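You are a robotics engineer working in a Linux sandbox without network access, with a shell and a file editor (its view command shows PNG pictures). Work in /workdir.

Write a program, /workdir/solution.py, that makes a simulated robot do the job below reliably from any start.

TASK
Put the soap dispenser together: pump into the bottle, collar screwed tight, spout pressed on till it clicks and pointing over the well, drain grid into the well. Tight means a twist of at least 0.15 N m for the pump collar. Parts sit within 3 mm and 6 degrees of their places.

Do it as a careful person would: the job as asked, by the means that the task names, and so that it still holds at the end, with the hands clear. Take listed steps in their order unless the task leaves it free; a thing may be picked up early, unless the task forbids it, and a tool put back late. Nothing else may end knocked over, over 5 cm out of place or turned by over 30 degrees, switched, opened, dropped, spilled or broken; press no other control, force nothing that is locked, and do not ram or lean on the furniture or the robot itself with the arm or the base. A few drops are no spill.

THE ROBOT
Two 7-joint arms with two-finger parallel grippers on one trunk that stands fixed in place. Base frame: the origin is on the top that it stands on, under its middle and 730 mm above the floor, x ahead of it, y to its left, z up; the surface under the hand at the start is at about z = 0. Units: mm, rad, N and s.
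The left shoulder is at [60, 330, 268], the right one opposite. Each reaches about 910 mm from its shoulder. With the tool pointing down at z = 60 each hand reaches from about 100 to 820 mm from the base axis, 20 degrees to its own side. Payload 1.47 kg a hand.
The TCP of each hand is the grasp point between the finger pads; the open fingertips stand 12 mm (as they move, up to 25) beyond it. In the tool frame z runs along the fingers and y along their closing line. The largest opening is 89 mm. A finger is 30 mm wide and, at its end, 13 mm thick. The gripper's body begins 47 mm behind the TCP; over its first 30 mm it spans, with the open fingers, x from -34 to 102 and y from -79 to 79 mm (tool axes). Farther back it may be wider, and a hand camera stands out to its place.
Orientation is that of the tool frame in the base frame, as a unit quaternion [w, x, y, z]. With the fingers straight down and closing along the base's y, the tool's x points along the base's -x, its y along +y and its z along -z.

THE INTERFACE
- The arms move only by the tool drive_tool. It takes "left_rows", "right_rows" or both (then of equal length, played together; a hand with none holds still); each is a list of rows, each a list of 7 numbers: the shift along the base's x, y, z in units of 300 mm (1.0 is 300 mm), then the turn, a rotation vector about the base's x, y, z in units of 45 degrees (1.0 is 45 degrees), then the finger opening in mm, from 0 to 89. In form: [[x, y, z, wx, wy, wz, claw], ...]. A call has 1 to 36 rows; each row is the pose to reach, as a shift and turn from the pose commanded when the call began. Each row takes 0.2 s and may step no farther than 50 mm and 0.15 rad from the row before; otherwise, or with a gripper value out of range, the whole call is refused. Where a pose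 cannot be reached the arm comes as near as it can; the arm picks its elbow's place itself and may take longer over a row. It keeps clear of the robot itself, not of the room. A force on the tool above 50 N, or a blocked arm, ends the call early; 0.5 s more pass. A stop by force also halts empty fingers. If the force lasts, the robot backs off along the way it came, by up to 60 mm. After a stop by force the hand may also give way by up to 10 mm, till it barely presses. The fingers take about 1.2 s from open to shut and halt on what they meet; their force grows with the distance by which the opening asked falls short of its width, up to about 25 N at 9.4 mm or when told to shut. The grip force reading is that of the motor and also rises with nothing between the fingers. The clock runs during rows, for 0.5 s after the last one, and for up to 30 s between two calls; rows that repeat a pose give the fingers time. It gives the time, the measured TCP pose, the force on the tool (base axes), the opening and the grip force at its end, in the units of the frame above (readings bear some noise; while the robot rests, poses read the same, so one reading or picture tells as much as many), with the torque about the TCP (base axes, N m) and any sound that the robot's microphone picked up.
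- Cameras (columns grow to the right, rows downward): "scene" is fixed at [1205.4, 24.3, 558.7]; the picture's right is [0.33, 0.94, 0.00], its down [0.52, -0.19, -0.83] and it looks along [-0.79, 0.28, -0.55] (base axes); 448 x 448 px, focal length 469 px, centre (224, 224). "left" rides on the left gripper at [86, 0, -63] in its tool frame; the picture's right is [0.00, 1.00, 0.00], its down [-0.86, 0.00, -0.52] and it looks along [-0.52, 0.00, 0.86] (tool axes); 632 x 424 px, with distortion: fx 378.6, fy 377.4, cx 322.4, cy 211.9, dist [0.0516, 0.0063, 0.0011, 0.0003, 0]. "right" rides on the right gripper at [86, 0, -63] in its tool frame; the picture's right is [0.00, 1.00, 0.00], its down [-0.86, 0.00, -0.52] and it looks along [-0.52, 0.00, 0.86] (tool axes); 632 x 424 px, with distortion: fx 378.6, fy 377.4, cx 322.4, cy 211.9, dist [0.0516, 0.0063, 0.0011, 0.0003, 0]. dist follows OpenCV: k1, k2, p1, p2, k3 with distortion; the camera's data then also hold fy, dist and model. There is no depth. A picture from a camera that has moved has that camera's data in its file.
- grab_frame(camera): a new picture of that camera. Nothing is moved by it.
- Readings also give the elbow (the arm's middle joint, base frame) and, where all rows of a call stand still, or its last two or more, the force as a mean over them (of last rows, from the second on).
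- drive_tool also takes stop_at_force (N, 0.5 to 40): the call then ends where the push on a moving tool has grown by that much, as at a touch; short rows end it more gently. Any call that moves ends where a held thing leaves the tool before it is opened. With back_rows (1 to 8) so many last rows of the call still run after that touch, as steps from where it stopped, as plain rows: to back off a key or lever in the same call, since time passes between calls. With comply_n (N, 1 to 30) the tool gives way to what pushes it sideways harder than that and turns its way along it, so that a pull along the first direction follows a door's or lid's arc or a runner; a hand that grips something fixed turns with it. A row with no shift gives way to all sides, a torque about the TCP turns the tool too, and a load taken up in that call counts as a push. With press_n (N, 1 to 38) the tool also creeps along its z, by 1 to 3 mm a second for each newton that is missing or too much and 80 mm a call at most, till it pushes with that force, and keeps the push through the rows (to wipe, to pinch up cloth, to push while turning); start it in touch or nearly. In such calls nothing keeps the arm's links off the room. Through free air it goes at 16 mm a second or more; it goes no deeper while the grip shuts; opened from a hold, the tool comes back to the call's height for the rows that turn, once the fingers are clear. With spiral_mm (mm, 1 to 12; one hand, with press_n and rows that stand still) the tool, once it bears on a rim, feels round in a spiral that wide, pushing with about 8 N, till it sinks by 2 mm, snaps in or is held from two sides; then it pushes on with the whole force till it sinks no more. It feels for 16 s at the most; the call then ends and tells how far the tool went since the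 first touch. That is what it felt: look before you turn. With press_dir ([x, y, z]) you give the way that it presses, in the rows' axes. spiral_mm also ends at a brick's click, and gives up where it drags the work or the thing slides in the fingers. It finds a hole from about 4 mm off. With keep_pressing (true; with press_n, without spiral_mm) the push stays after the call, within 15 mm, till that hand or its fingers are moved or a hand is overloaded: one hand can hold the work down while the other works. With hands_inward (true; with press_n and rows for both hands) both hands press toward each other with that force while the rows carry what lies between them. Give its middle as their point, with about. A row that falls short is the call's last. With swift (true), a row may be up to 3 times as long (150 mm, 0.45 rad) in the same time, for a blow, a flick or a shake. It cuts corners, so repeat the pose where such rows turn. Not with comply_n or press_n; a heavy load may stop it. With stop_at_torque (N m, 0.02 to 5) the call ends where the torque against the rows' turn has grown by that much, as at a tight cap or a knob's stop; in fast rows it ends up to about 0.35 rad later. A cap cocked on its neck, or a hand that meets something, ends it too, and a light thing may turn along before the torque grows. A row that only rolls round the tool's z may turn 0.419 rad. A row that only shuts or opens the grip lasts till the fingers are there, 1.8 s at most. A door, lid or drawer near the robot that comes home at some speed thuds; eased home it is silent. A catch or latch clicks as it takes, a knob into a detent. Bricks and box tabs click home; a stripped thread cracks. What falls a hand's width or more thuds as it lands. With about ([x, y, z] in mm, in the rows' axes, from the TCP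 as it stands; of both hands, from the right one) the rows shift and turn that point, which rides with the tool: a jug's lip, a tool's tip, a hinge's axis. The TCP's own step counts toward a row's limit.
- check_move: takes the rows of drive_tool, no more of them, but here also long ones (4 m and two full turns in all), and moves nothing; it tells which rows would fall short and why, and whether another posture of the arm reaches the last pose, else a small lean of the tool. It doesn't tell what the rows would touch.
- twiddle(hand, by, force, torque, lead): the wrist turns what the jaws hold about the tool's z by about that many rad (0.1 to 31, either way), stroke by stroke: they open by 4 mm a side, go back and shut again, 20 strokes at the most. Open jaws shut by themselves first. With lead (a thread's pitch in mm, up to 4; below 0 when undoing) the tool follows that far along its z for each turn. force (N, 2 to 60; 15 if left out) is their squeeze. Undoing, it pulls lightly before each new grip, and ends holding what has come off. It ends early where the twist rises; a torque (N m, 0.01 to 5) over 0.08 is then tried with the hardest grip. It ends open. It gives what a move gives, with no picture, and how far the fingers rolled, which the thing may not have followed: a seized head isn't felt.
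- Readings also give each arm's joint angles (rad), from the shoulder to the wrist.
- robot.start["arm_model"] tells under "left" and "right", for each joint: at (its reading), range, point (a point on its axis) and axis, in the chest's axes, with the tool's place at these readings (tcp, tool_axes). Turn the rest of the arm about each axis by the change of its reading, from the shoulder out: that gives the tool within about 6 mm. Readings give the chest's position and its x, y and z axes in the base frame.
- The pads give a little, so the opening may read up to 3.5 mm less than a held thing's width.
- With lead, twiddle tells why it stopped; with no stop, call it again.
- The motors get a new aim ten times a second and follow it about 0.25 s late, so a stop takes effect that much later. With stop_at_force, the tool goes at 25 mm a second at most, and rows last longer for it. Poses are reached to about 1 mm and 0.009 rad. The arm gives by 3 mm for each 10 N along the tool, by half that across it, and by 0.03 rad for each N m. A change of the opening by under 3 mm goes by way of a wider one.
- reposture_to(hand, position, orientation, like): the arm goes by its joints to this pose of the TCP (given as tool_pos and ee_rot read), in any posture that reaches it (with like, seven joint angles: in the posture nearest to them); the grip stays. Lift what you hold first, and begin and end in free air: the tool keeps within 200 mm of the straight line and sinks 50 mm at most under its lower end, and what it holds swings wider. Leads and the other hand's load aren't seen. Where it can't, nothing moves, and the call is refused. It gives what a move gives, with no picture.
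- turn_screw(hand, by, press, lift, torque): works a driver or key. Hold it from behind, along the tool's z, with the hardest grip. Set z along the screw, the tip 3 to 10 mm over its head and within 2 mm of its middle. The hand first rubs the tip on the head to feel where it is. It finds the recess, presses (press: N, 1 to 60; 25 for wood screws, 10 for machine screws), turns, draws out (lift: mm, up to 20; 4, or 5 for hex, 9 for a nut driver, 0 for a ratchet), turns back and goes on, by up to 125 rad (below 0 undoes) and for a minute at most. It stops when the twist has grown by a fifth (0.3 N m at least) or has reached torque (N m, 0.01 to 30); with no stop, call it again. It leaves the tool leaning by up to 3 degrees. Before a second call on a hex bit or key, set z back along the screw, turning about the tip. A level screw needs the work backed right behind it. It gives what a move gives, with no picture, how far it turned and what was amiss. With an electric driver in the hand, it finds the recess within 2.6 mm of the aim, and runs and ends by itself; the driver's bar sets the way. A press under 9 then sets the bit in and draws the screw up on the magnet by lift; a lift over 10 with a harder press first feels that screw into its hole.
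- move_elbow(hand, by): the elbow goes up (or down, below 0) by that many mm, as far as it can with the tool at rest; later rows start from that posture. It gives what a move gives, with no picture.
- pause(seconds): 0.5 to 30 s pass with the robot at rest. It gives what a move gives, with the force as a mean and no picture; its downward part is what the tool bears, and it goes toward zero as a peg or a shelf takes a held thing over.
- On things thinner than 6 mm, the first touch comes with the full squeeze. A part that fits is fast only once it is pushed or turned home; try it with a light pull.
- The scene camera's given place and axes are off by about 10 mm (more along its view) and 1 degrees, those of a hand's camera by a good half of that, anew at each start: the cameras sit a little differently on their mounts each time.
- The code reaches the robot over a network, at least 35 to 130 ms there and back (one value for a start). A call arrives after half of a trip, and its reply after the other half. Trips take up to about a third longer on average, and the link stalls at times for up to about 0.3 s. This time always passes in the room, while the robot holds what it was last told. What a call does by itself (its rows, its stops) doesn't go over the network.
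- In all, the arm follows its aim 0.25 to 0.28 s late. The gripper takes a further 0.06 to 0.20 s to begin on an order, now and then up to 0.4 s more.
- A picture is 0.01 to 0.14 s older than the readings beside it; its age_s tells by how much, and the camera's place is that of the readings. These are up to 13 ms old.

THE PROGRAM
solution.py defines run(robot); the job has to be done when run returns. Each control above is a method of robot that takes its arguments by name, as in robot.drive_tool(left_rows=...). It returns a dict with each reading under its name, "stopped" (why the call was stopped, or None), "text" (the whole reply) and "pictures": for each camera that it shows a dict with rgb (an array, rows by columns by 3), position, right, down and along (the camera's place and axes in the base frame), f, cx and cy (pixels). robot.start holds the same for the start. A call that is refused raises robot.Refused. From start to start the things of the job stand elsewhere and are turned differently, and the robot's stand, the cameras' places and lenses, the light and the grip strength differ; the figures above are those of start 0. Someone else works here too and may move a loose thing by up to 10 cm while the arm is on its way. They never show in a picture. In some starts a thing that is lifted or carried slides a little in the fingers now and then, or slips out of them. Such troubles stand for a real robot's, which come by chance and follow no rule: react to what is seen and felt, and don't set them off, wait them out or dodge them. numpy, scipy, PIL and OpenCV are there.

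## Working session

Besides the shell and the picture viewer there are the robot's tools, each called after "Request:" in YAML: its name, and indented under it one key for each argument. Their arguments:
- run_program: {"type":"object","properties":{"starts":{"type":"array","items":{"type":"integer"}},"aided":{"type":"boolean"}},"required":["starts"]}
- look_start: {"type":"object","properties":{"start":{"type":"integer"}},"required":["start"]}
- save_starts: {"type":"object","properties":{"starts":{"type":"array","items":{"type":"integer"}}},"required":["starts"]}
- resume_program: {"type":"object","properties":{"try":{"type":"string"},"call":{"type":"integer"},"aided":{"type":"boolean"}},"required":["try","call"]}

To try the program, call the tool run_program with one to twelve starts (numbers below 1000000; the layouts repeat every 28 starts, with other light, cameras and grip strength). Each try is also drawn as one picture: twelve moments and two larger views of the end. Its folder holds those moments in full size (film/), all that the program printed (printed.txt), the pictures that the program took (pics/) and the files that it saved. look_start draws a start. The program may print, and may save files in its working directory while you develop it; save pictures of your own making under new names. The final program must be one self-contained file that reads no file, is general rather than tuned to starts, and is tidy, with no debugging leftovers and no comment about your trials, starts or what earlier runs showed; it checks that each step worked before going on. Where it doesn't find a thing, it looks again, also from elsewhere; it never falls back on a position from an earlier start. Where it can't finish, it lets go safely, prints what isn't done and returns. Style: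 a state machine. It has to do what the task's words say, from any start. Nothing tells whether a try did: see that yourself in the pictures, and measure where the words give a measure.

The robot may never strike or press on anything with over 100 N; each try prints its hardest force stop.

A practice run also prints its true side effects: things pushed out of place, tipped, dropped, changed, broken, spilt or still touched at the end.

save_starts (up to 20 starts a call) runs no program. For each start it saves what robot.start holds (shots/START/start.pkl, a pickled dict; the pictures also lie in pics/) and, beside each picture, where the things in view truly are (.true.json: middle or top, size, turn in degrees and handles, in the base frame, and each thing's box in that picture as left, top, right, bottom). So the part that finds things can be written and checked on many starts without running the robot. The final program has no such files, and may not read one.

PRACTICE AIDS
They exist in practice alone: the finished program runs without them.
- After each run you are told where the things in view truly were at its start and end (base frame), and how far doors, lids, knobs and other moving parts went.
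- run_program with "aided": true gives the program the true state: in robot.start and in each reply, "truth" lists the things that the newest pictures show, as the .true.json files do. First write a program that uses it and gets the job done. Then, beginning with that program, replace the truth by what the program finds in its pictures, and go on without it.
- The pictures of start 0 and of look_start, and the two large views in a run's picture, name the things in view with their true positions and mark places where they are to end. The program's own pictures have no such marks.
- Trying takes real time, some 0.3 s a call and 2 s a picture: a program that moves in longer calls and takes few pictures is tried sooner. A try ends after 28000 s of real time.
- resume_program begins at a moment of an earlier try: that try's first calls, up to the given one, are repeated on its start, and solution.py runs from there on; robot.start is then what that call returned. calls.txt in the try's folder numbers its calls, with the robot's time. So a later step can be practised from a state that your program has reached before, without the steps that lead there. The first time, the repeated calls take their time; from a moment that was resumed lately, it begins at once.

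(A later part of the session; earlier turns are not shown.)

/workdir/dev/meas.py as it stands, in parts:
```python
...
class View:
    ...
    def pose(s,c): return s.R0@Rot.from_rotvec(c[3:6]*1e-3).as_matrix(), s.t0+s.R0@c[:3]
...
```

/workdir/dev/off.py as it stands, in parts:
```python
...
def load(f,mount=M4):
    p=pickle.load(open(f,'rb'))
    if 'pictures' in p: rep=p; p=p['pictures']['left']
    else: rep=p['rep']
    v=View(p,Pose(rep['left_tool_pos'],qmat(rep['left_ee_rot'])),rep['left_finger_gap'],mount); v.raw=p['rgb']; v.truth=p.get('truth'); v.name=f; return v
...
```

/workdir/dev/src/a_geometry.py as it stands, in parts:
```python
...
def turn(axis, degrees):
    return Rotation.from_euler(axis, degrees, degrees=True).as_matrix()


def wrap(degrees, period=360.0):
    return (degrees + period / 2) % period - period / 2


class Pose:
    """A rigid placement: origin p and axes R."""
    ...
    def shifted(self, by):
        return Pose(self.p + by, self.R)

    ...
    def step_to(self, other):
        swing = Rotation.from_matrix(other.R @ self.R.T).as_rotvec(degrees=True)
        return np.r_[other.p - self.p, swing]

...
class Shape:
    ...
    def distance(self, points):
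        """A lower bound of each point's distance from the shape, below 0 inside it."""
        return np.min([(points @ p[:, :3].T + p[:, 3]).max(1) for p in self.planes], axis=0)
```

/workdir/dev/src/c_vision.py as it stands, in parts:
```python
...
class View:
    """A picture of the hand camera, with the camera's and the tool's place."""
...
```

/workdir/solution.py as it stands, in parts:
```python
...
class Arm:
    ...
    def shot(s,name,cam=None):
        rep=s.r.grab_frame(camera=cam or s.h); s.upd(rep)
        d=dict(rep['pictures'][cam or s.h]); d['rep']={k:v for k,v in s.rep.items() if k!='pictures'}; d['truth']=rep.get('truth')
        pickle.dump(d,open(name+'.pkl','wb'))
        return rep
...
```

View /workdir/dev/a.png

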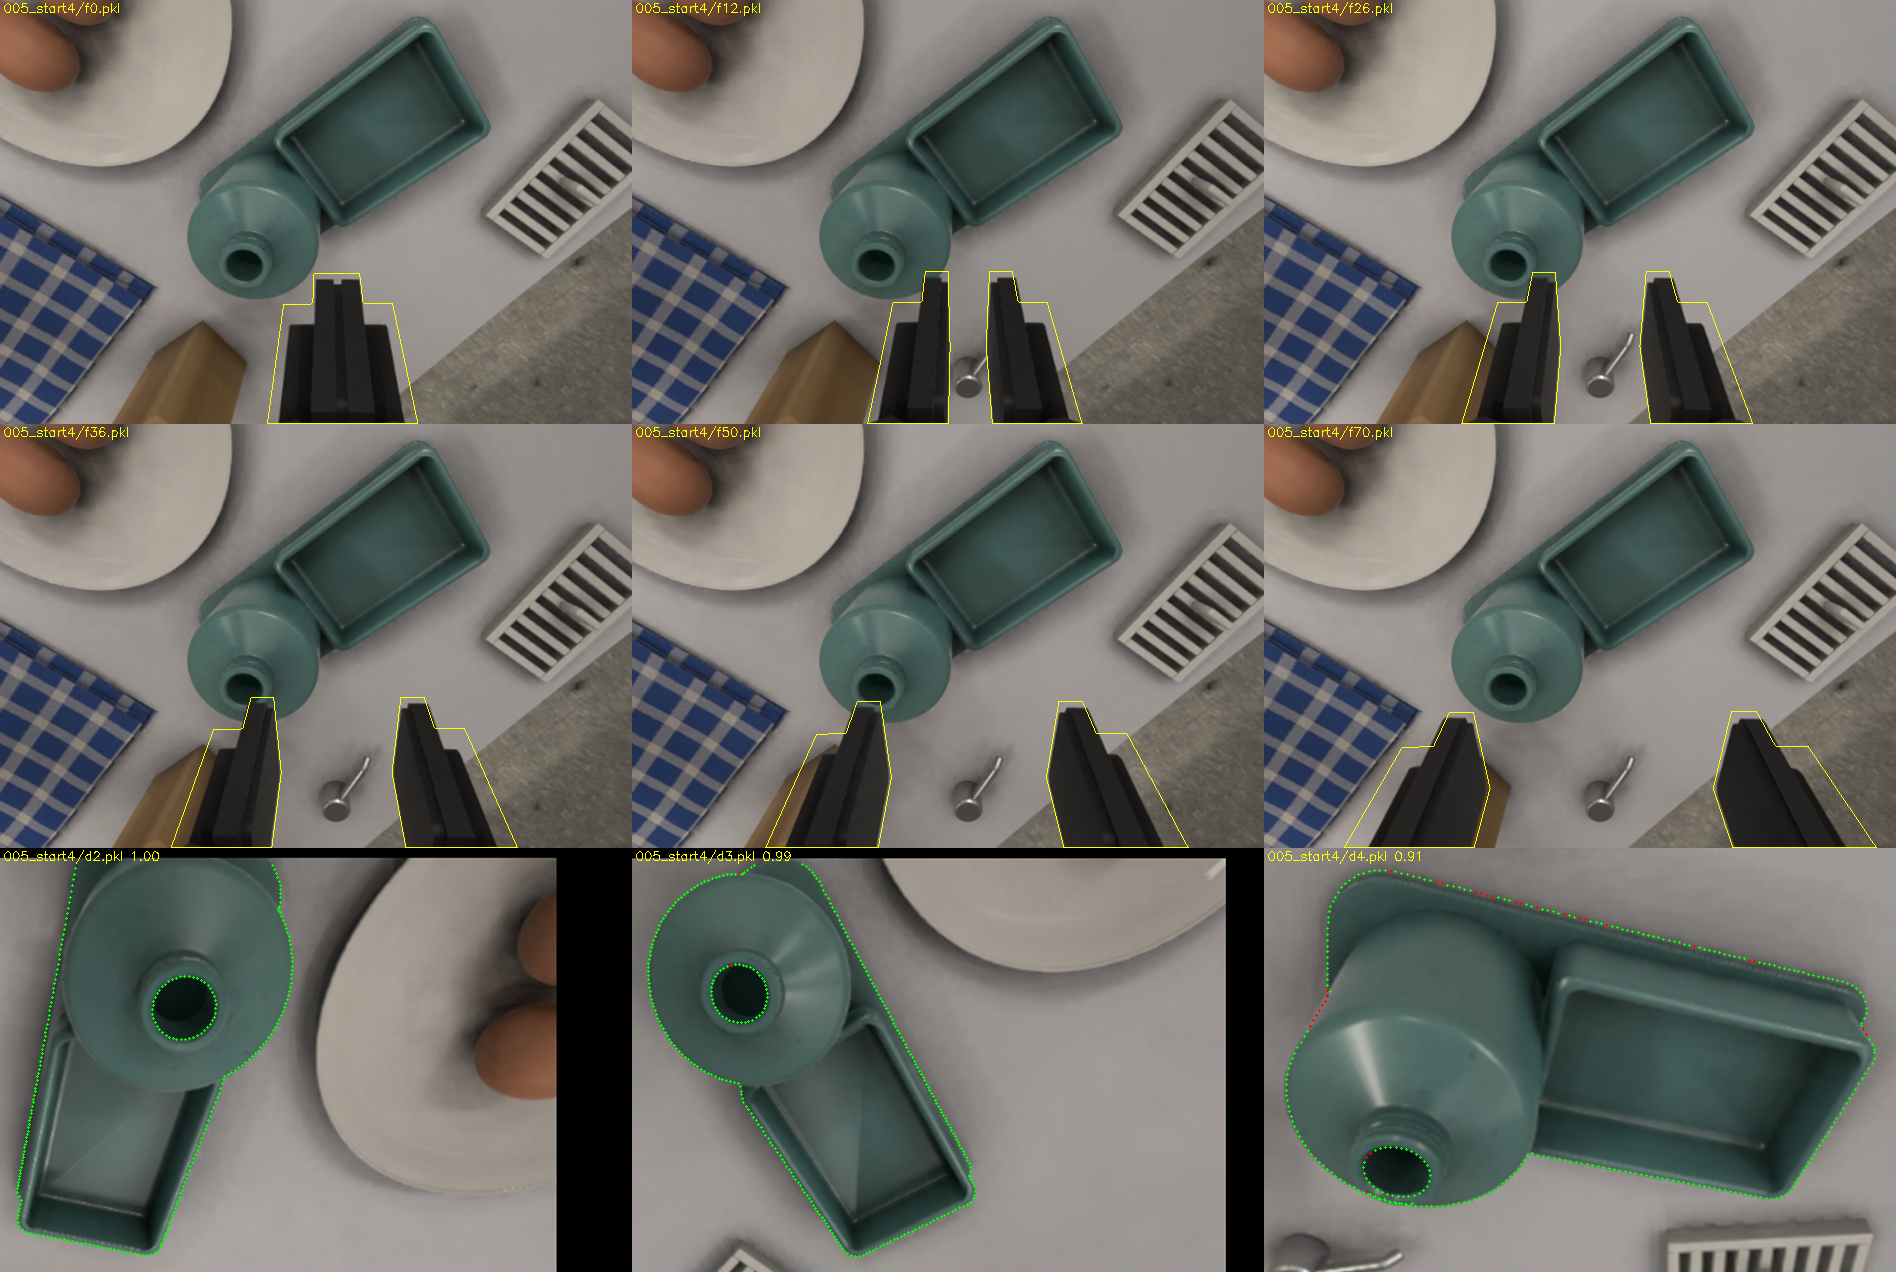

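```bash
cd /workdir; grep -h -i -B1 -A6 "reach\|fall short" runs/*/printed.txt | cut -c1-420 | head -70; echo ----; cut -c1-330 runs/007_start4/printed.txt; echo; cut -c1-260 runs/011_start4/printed.txt | tail -40
```

```text
go [649.  13. 220.] -> [635.1  30.  184.9] ang 5.07 F [-0.3, -0.1, -0.4] T [0.0, 0.02, -0.01] gap 88.6 0.0 J [-1.927, -1.456, 1.279, 1.269, 1.548, 1.796, 3.061] None []
left hand would fall short: row 1 (row 1: joint 7 at its end (1 is at the shoulder); short by 204.0 mm and 0.087 rad; no clear posture reaches the last pose from here; it does with the tool turned by [0.0, -0.524, 0.0] rad about the base axes)
--
go t 79.2 p [748.7 438.  208.6] err [-1.3  -1.4  -1.24] ang 2.66 F [-0.5, 0.0, -0.4] T [-0.01, 0.01, 0.0] gap 88.9 0.1 J [-3.05 -1.2   1.87  0.48  1.14  1.75 -1.9 ]  
go t 82.0 p [747.2 423.1 211.6] err [-1.86 -0.73  0.5 ] ang 9.1 F [-0.1, 0.2, -0.4] T [-0.03, 0.0, -0.01] gap 88.9 0.1 J [-3.06 -0.73  2.79  1.13  0.24  1.17 -3.06]  ['left hand out of reach, approached as far as the arm can: row 11 (row 11: joint 1, 7 at its end (1 is at the shoulder); short by 0.0 mm and 0.122 rad)']
go t 83.9 p [745.8 420.7 110.9] err [-3.26 -3.13 -0.2 ] ang 9.28 F [-0.6, 0.2, -0.1] T [0.03, -0.01, -0.01] gap 88.9 0.0 J [-3.06 -0.79  2.83  1.31  0.25  0.92 -3.06]  
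go t 85.1 p [746.9 420.2 211. ] err [-2.16 -3.63 -0.1 ] ang 8.87 F [-0.2, 0.1, -0.1] T [0.01, 0.01, 0.0] gap 88.9 0.0 J [-3.05 -0.72  2.77  1.14  0.26  1.16 -3.06]  
----
go t 72.3 p [650.1  12.9 200.7] err [ 1.1 -0.1  0.7] ang 0.0 F [0.3, -0.7, 0.0] T [0.0, 0.01, 0.02] gap 59.6 0.1 J [ 0.26  0.82  0.46  0.99 -0.34  1.4  -0.41]  
go t 73.8 p [649.9  13.7 110.8] err [0.9 0.7 0.8] ang 0.11 F [0.0, -0.8, -0.8] T [-0.01, -0.01, 0.01] gap 59.6 0.1 J [ 0.23  0.86  0.44  1.18 -0.35  1.17 -0.38]  
go t 75.8 p [649.5  12.7  25.9] err [ 0.5 -0.3 -1.1] ang 0.11 F [0.1, -0.3, 0.7] T [0.0, 0.02, 0.01] gap 59.6 0.0 J [ 0.24  0.98  0.4   1.23 -0.39  1.01 -0.36]  
go t 77.8 p [649.5  12.7  26. ] err [ 0.5 -0.3 -1. ] ang 0.11 F [0.1, -0.6, 0.4] T [0.0, -0.01, -0.01] gap 36.0 26.7 J [ 0.24  0.98  0.4   1.23 -0.39  1.01 -0.36]  
go t 80.4 p [650.6  14.  200.8] err [1.6 1.  0.8] ang 0.11 F [0.2, 0.7, 0.1] T [0.02, -0.01, 0.0] gap 36.0 27.4 J [ 0.25  0.82  0.46  0.99 -0.34  1.4  -0.41]  
go t 83.4 p [592.9 273.  199.9] err [ 2.5 -0.3 -0.1] ang 0.4 F [-0.1, -0.1, -0.7] T [0.02, 0.03, 0.0] gap 36.0 27.1 J [-0.13  0.25  0.27  1.81 -0.08  1.09  0.16]  
   TRUE pump collar {'centre': [592.0, 273.0, 182.0], 'yaw': 122.0, 'tilt': 0, 'foot_top_z': [174.0, 191.0]}
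go t 84.8 p [591.3 273.5 181.4] err [ 0.9  0.2 -0.6] ang 0.34 F [-0.4, -0.5, 0.1] T [0.0, 0.02, 0.02] gap 36.0 26.7 J [-0.13  0.27  0.26  1.85 -0.08  1.04  0.16]  
go t 89.4 p [591.3 272.7 129.2] err [ 0.9 -0.6 17.2] ang 0.4 F [-2.5, -1.1, 2.0] T [-0.03, 0.0, -0.02] gap 36.0 27.2 J [-0.12  0.34  0.25  1.92 -0.11  0.91  0.18] stopped in row 20 (left hand): the force on the tool changed by as much as was asked; the commanded pose now lies on the row's line, as far along as the tool got ["sto
   TRUE pump collar {'centre': [591.0, 273.0, 112.0], 'yaw': 122.0, 'tilt': 0, 'foot_top_z': [103.0, 120.0]}
   TRUE soap pump {'centre': [591.0, 273.0, 82.0], 'yaw': 80.0, 'tilt': 0, 'foot_top_z': [15.0, 148.0]}
twiddle t 109.4 p [590.6 272.9 126.2] err [-0.7  0.2 -3. ] ang 179.31 F [-0.7, -0.1, -0.1] T [-0.02, 0.0, 0.0] gap 54.2 0.0 J [-0.52  0.41  0.7   1.92 -0.33  0.92 -2.8 ]  ['fingers rolled: 6.283', 'strokes: 3']
   TRUE pump collar {'centre': [591.0, 273.0, 109.0], 'yaw': 123.0, 'tilt': 0, 'foot_top_z': [100.0, 117.0]}
   TRUE soap pump {'centre': [591.0, 273.0, 82.0], 'yaw': 80.0, 'tilt': 0, 'foot_top_z': [15.0, 148.0]}
   TRUE soap dispenser {'centre': [605.0, 329.0, 53.0], 'yaw': 76.0, 'tilt': 0, 'foot_top_z': [0.0, 105.0]}
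time: 109.4
left_tool_pos: [590.6, 272.9, 126.2]
left_ee_rot: [0.002, -0.004, 1.0, 0.0]
left_contact_force: [-0.7, -0.1, -0.1]
left_mean force: [-0.07, 0.03, 0.09]
left_ft_torque: [-0.02, 0.0, 0.0]
left_finger_gap: 54.2
left_gripper_force: 0.0
left_joint angles: [-0.524, 0.408, 0.696, 1.923, -0.326, 0.92, -2.801]
left_elbow: [211.8, 378.8, 520.9]
right_tool_pos: [379.1, -202.7, 397.9]
right_ee_rot: [0.001, -0.002, 1.0, 0.003]
right_contact_force: [0.2, 0.0, -0.2]
right_mean force: [0.22, 0.06, 0.02]
right_ft_torque: [-0.01, 0.02, 0.01]
right_finger_gap: 89.1
right_gripper_force: 0.1
right_joint angles: [0.881, -0.466, -0.361, 1.962, -0.157, 1.614, -2.597]
right_elbow: [19.0, -408.2, 550.6]
chest position: [0.1, 0.0, 268.0]
chest axes: [[1.0, 0.0, 0.0], [0.0, 1.0, 0.0], [0.0, 0.0, 1.0]]
fingers rolled: 6.283
strokes: 3 dict_keys(['stopped', 'text', 'time', 'left_tool_pos', 'left_ee_rot', 'left_contact_force', 'left_mean force', 'left_ft_torque', 'left_finger_gap', 'left_gripper_force', 'left_joint angles', 'left_elbow', 'right_tool_pos', 'right_ee_rot', 'right_contact_force', 'right_mean force', 'right_ft_torque', 'right_finger_gap'
twiddle t 138.6 p [591.  273.  123.2] err [-0.3  0.3 -6. ] ang 178.85 F [0.7, -0.2, 0.3] T [0.03, 0.02, -0.01] gap 54.2 0.1 J [-0.5   0.41  0.67  1.93 -0.32  0.91 -2.8 ]  ['fingers rolled: 6.283', 'strokes: 3']
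   TRUE pump collar {'centre': [591.0, 273.0, 106.0], 'yaw': 124.0, 'tilt': 0, 'foot_top_z': [97.0, 114.0]}
   TRUE soap pump {'centre': [591.0, 273.0, 82.0], 'yaw': 80.0, 'tilt': 0, 'foot_top_z': [15.0, 148.0]}
   TRUE soap dispenser {'centre': [605.0, 329.0, 53.0], 'yaw': 76.0, 'tilt': 0, 'foot_top_z': [0.0, 105.0]}
twiddle t 167.9 p [590.8 272.9 119.8] err [-0.5  0.2 -9.4] ang 178.85 F [0.1, -0.2, 0.0] T [-0.01, -0.01, 0.02] gap 54.2 0.1 J [-0.49  0.41  0.65  1.93 -0.31  0.9  -2.81]  ['fingers rolled: 6.283', 'strokes: 3']
   TRUE pump collar {'centre': [591.0, 273.0, 103.0], 'yaw': 124.0, 'tilt': 0, 'foot_top_z': [94.0, 111.0]}
   TRUE soap pump {'centre': [591.0, 273.0, 82.0], 'yaw': 80.0, 'tilt': 0, 'foot_top_z': [15.0, 148.0]}
   TRUE soap dispenser {'centre': [605.0, 329.0, 53.0], 'yaw': 76.0, 'tilt': 0, 'foot_top_z': [0.0, 105.0]}
twiddle t 190.4 p [590.6 272.9 119.6] err [-0.7  0.2 -9.6] ang 20.98 F [-0.7, 0.7, 0.0] T [0.01, -0.02, -0.01] gap 54.2 0.0 J [-0.08  0.34  0.2   1.94 -0.09  0.87 -0.2 ] the twist at the wrist rose to the torque asked for ['fingers rolled: 0.314', 'strokes: 2', 'stopped: the twist at the wrist rose to the torque asked for']
   TRUE pump collar {'centre': [591.0, 273.0, 102.0], 'yaw': 113.0, 'tilt': 0, 'foot_top_z': [94.0, 111.0]}
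   TRUE soap pump {'centre': [591.0, 273.0, 81.0], 'yaw': 80.0, 'tilt': 0, 'foot_top_z': [15.0, 148.0]}
   TRUE soap dispenser {'centre': [605.0, 329.0, 53.0], 'yaw': 76.0, 'tilt': 0, 'foot_top_z': [0.0, 105.0]}
go t 191.8 p [590.4 274.7 201.4] err [-0.2  1.8  1.8] ang 0.11 F [0.5, -0.5, 0.7] T [0.02, 0.0, -0.01] gap 60.1 0.0 J [-0.09  0.24  0.21  1.83 -0.06  1.08 -0.23]  

   TRUE [([591.0, 272.0, 103.0], -42.0), ([605.0, 329.0, 53.0], 75.0)]
go t 169.4 p [591.1 271.9 118.9] err [-0.5 -1.5  0.7] ang 0.16 F [0.5, -0.2, 0.4] T [0.02, -0.03, 0.02] gap 53.6 0.1 J [-0.36  0.38  0.52  1.93 -0.25  0.89 -1.67]  
turn 172.7 [591.1 271.8 118.5] -115.6 [-0.9, 0.2, -0.3] [-0.01, -0.01, 0.01] 53.6  []
go t 173.9 p [590.6 272.8 121. ] err [-0.2  0.5  0.5] ang 0.2 F [-1.0, 0.8, 0.4] T [0.0, -0.01, 0.03] gap 53.6 0.0 J [ 0.19  0.33 -0.09  1.94  0.04  0.86  2.09]  
go t 175.4 p [590.6 272.7 121. ] err [-0.2  0.4  0.5] ang 0.2 F [0.4, 0.1, 0.9] T [-0.04, 0.04, 0.04] gap 35.7 26.5 J [ 0.19  0.33 -0.09  1.94  0.05  0.87  2.09]  
turn 177.5 [590.7 272.  120. ] -80.2 [-0.5, -1.5, -0.2] [0.06, 0.14, -0.1] 35.7 stopped in row 8 (left hand): the torque grew by the amount  []
   TRUE [([591.0, 272.0, 102.0], -77.0), ([605.0, 328.0, 53.0], 75.0)]
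turn 179.1 [590.9 272.1 119.8] -78.4 [-8.2, -1.3, 11.7] [-0.04, 0.1, 0.23] 35.7  ['left_mean force: [-8.09, -0.68, 12.28]']
turn 180.6 [590.9 272.2 119.5] -76.2 [-8.3, 0.2, 15.1] [0.08, 0.25, 0.22] 36.1  ['left_mean force: [-8.4, -0.11, 13.36]']
   TRUE [([591.0, 272.0, 103.0], -78.0), ([606.0, 328.0, 53.0], 75.0)]
turn 182.2 [591.3 272.1 118.7] -73.7 [-9.1, 0.0, 15.0] [0.08, 0.26, 0.16] 36.1  ['left_mean force: [-9.12, -0.23, 14.77]']
turn 183.8 [591.5 272.2 117.7] -71.4 [-11.1, -1.2, 17.8] [-0.01, 0.25, 0.05] 36.1  ['left_mean force: [-9.64, -0.5, 16.27]']
   TRUE [([592.0, 272.0, 103.0], -78.0), ([606.0, 328.0, 53.0], 75.0)]
turn 185.3 [591.7 272.3 116.6] -69.0 [-9.5, -0.1, 18.3] [0.01, 0.24, 0.06] 36.1  ['left_mean force: [-9.81, -0.14, 16.91]']
turn 186.9 [591.6 272.5 113.9] -66.4 [-10.3, 1.2, 18.7] [0.03, 0.27, -0.06] 35.7  ['left_mean force: [-10.41, 0.71, 18.04]']
   TRUE [([591.0, 272.0, 103.0], -78.0), ([606.0, 328.0, 53.0], 76.0)]
turn 188.5 [591.5 272.5 113.2] -64.8 [-12.3, 0.1, 21.7] [0.07, 0.42, 0.14] 35.7  ['left_mean force: [-12.05, 0.16, 21.34]']
turn 190.0 [591.4 272.  113.2] -62.7 [-13.5, -1.2, 22.7] [0.1, 0.39, 0.21] 35.0  ['left_mean force: [-12.99, -0.13, 22.38]']
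   TRUE [([591.0, 272.0, 103.0], -78.0), ([606.0, 328.0, 53.0], 76.0)]
turn 191.6 [591.2 271.5 113.2] -60.3 [-13.8, -0.9, 24.3] [0.11, 0.37, 0.37] 35.0  ['left_mean force: [-13.66, -1.31, 24.15]']
turn 193.1 [591.  271.4 113.3] -58.5 [-14.3, -1.3, 26.5] [0.13, 0.53, 0.54] 34.8  ['left_mean force: [-14.41, -1.51, 25.51]']
   TRUE [([591.0, 272.0, 102.0], -78.0), ([606.0, 328.0, 53.0], 76.0)]
turn 194.7 [591.1 271.1 113.4] -56.5 [-15.0, -1.4, 27.0] [0.09, 0.39, 0.68] 34.8  ['left_mean force: [-15.27, -1.38, 26.7]']
turn 196.3 [592.5 272.5 113.4] -53.6 [-16.3, 0.2, 29.7] [0.09, 0.46, 0.38] 34.8  ['left_mean force: [-14.81, 0.87, 28.63]']
   TRUE [([593.0, 273.0, 103.0], -80.0), ([610.0, 329.0, 53.0], 73.0)]
turn 197.8 [593.5 272.9 113.1] -51.4 [-15.4, 2.3, 31.2] [0.12, 0.38, 0.32] 34.8  ['left_mean force: [-14.59, 1.25, 29.86]']
turn 199.4 [594.2 273.6 113.3] -49.5 [-15.1, 2.1, 33.0] [0.22, 0.38, 0.6] 34.8  ['left_mean force: [-14.53, 1.74, 31.84]']
   TRUE [([595.0, 275.0, 102.0], -84.0), ([615.0, 329.0, 53.0], 70.0)]
go t 200.5 p [594.2 273.  107.2] err [ 0.  -0.6 -6.1] ang 1.17 F [-6.9, 0.3, 20.3] T [0.02, 0.11, 0.26] gap 54.0 7.7 J [ 0.04  0.36  0.07  1.94 -0.03  0.83  0.97]  
   TRUE [([595.0, 275.0, 102.0], -84.0), ([615.0, 329.0, 53.0], 70.0)]
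```

```bash
cd /workdir; cat > dev/src/d_arm.py <<'EOF'

# ---------------------------------------------------------------------------- the arm

OPEN = 89.0
SHOULDER = np.array([60.0, 330.0, 268.0])
CAMERA = np.array([86.0, 0.0, -64.0])
SIGHT = np.array([-0.517, 0.0, 0.856])
DOWN = np.diag([1.0, -1.0, -1.0])


def aimed(heading, lean=0.0, side=0.0):
    """Tool axes: fingers down, the camera on the side of heading, leaning toward it by lean."""
    return turn("z", heading) @ turn("x", side) @ turn("y", -lean) @ DOWN


def heading_of(R):
    return wrap(np.degrees(np.arctan2(R[1, 1], R[0, 1])) + 90)


def viewpoint(target, heading, lean, distance):
    """The tool's pose from which the camera looks at the target from that distance."""
    R = aimed(heading, lean)
    return Pose(target - R @ (CAMERA + distance * SIGHT), R)


def between(start, end, share):
    """A pose on the way; the wrist rolls through heading 0, never across its end stop."""
    first, last = heading_of(start.R), heading_of(end.R)
    a, b = turn("z", -first) @ start.R, turn("z", -last) @ end.R
    swing = Rotation.from_rotvec(share * Rotation.from_matrix(b @ a.T).as_rotvec()).as_matrix()
    return Pose(start.p + share * (end.p - start.p), turn("z", first + share * (last - first)) @ swing @ a)


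def quaternion(R):
    return np.roll(Rotation.from_matrix(R).as_quat(), 1).tolist()


def tool_pose(reply, hand):
    axes = Rotation.from_quat(np.roll(reply[hand + "_ee_rot"], -1)).as_matrix()
    return Pose(reply[hand + "_tool_pos"], axes)


def row(origin, pose, opening):
    step = origin.step_to(pose)
    return [*(step[:3] / 300).tolist(), *(step[3:] / 45).tolist(), float(opening)]


class Arm:
    """The left arm and its camera. tool is the measured pose, aim the commanded one."""

    def __init__(self, robot):
        self.robot = robot
        self.mount = Pose()
        self.opening = OPEN
        self.sounds = ""
        self.take(robot.start)
        self.aim = self.tool

    def take(self, reply):
        self.reply = reply
        self.tool = tool_pose(reply, "left")
        self.gap = reply["left_finger_gap"]
        self.force = np.array(reply.get("left_mean force", reply["left_contact_force"]))
        self.torque = np.array(reply["left_ft_torque"])
        self.sounds += "".join(line for line in reply["text"].splitlines() if line.startswith("heard"))
        return reply

    def reposture(self, pose):
        """Goes to the pose with the elbow up and the wrist in the middle of its range."""
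        self.take(self.robot.reposture_to(hand="left", position=pose.p.tolist(),
                                          orientation=quaternion(pose.R), like=[0, 0.3, 0, 1.5, 0, 1.2, 0]))
        self.aim = pose

    def play(self, poses, **options):
        """Runs through the poses, one a row. Gives why it was stopped, or None."""
        while poses:
            count = 1
            while count < min(len(poses), 36) and np.linalg.norm(self.aim.step_to(poses[count])[3:]) < 170:
                count += 1
            batch, poses = poses[:count], poses[count:]
            rows = [row(self.aim, pose, self.opening) for pose in batch]
            reply = self.take(self.robot.drive_tool(left_rows=rows, **options))
            short = "out of reach" in reply["text"]
            self.aim = self.tool if reply["stopped"] or short or "press_n" in options else batch[-1]
            if reply["stopped"] or short:
                return reply["stopped"] or "out of reach"
        return None

    def line(self, start, end, step):
        swing = max(np.linalg.norm(start.step_to(end)[3:]), abs(heading_of(end.R) - heading_of(start.R)))
        count = max(1, int(np.ceil(max(np.linalg.norm(end.p - start.p) / step, swing / 6))))
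        return [between(start, end, k / count) for k in range(1, count + 1)]

    def go(self, *stops, step=30.0, hold=2, **options):
        poses = []
        for stop in stops:
            poses += self.line(poses[-1] if poses else self.aim, stop, step)
        return self.play(poses + poses[-1:] * hold, **options)

    def look(self):
        picture = self.robot.grab_frame(camera="left")["pictures"]["left"]
        return View(picture, self.tool, self.gap, self.mount)

EOF
cat > dev/debug_survey.py <<'EOF'

import pickle
np.set_printoptions(precision=2,suppress=True,linewidth=200)
def run(robot):
    arm=Arm(robot); n=[0]
    def shot(name):
        rep=robot.grab_frame(camera='left'); d=dict(rep['pictures']['left']); d['rep']={k:v for k,v in arm.reply.items() if k!='pictures'}; d['truth']=rep.get('truth')
        pickle.dump(d,open(name+'.pkl','wb')); print(name,arm.tool.p,arm.aim.step_to(arm.tool),np.array(arm.reply['left_joint angles']))
        return {t['name']:t for t in rep.get('truth',[])}
    r=tool_pose(robot.start,'right'); goal=Pose((380,-230,420),r.R)
    mid=Pose((r.p[0],r.p[1],420),r.R)
    if r.p[1]>-200:
        ps=arm.line(r,mid,30)+arm.line(mid,goal,30)
        robot.drive_tool(right_rows=[row(r,p,89) for p in ps])
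    arm.reposture(viewpoint(np.array([670,390,0]),0,31,410)); arm.go(arm.aim)
    T=shot('o0')
    print(arm.go(viewpoint(np.array([670,100,0]),0,31,410))); T.update(shot('o1'))
    d=T['soap dispenser']; D=Pose((*d['centre'][:2],0),turn('z',d['yaw']))
    for k,(x,z,h,l,dist) in enumerate([(0,50,-90,15,300),(-30,70,-90,0,240),(0,50,-45,40,280),(-30,70,0,0,240),(0,50,0,35,280),(0,50,45,40,280),(-30,70,90,0,240),(0,50,90,15,300)]):
        print(arm.go(viewpoint(D@[x,0,z],h,l,dist))); shot('c%d'%k)
    for k,(h,z) in enumerate([(90,190),(0,190),(-90,190)]):
        print(arm.go(Pose(D@[-58,0,z],aimed(h)))); shot('n%d'%k)
    arm.go(arm.aim.shifted(60*UP))
EOF
cat dev/src/[a-d]_*.py dev/debug_survey.py > solution.py; python -c "
import pickle;d=pickle.load(open('shots/4/start.pkl','rb'));print(d.keys());print(d['text'][:300]);print(d['arm_model']['left'])"
```

```text
dict_keys(['stopped', 'text', 'time', 'left_tool_pos', 'left_ee_rot', 'left_contact_force', 'left_ft_torque', 'left_finger_gap', 'left_gripper_force', 'left_joint angles', 'left_elbow', 'right_tool_pos', 'right_ee_rot', 'right_contact_force', 'right_ft_torque', 'right_finger_gap', 'right_gripper_force', 'right_joint angles', 'right_elbow', 'chest position', 'chest axes', 'pictures', 'arm_model'])
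time: 0.0
left_tool_pos: [364.3, 382.3, 339.8]
left_ee_rot: [0.0, 0.0, 1.0, 0.0]
left_contact_force: [0.1, 0.9, 0.4]
left_ft_torque: [-0.01, 0.0, 0.05]
left_finger_gap: 88.6
left_gripper_force: 0.2
left_joint angles: [-0.785, -0.654, 0.428, 2.234, 0.255, 1.518, 2.69]
left_elbow: [-24.2, 214.0, 528.5
{'at': [-0.7861, -0.65397, 0.42761, 2.23332, 0.25534, 1.51913, 2.68955], 'range': [[-3.05433, 3.05433], [-2.02458, 2.05949], [-3.05433, 3.05433], [-0.05236, 3.15905], [-3.05433, 3.05433], [-1.65806, 3.10669], [-3.05433, 3.05433]], 'point': [[60.0, 330.0, 0.0], [60.0, 330.0, 0.0], [-65.9, 203.9, 232.6], [-23.7, 215.3, 261.7], [295.9, 349.0, 318.8], [295.9, 349.0, 318.8], [364.3, 382.2, 221.8]], 'axis': [[0.0, 0.0, -1.0], [-0.7076, 0.7066, 0.0], [0.4299, 0.4304, -0.7937], [-0.4112, 0.8759, 0.2523], [-0.8982, -0.4366, 0.0518], [-0.4372, 0.8994, 0.0], [0.0001, 0.0001, 1.0]], 'slides': [False, False, False, False, False, False, False], 'tcp': [364.3, 382.2, 72.0], 'tool_axes': [[-1.0, -0.0004, 0.0001], [-0.0004, 1.0, -0.0001], [-0.0001, -0.0001, -1.0]]}
```

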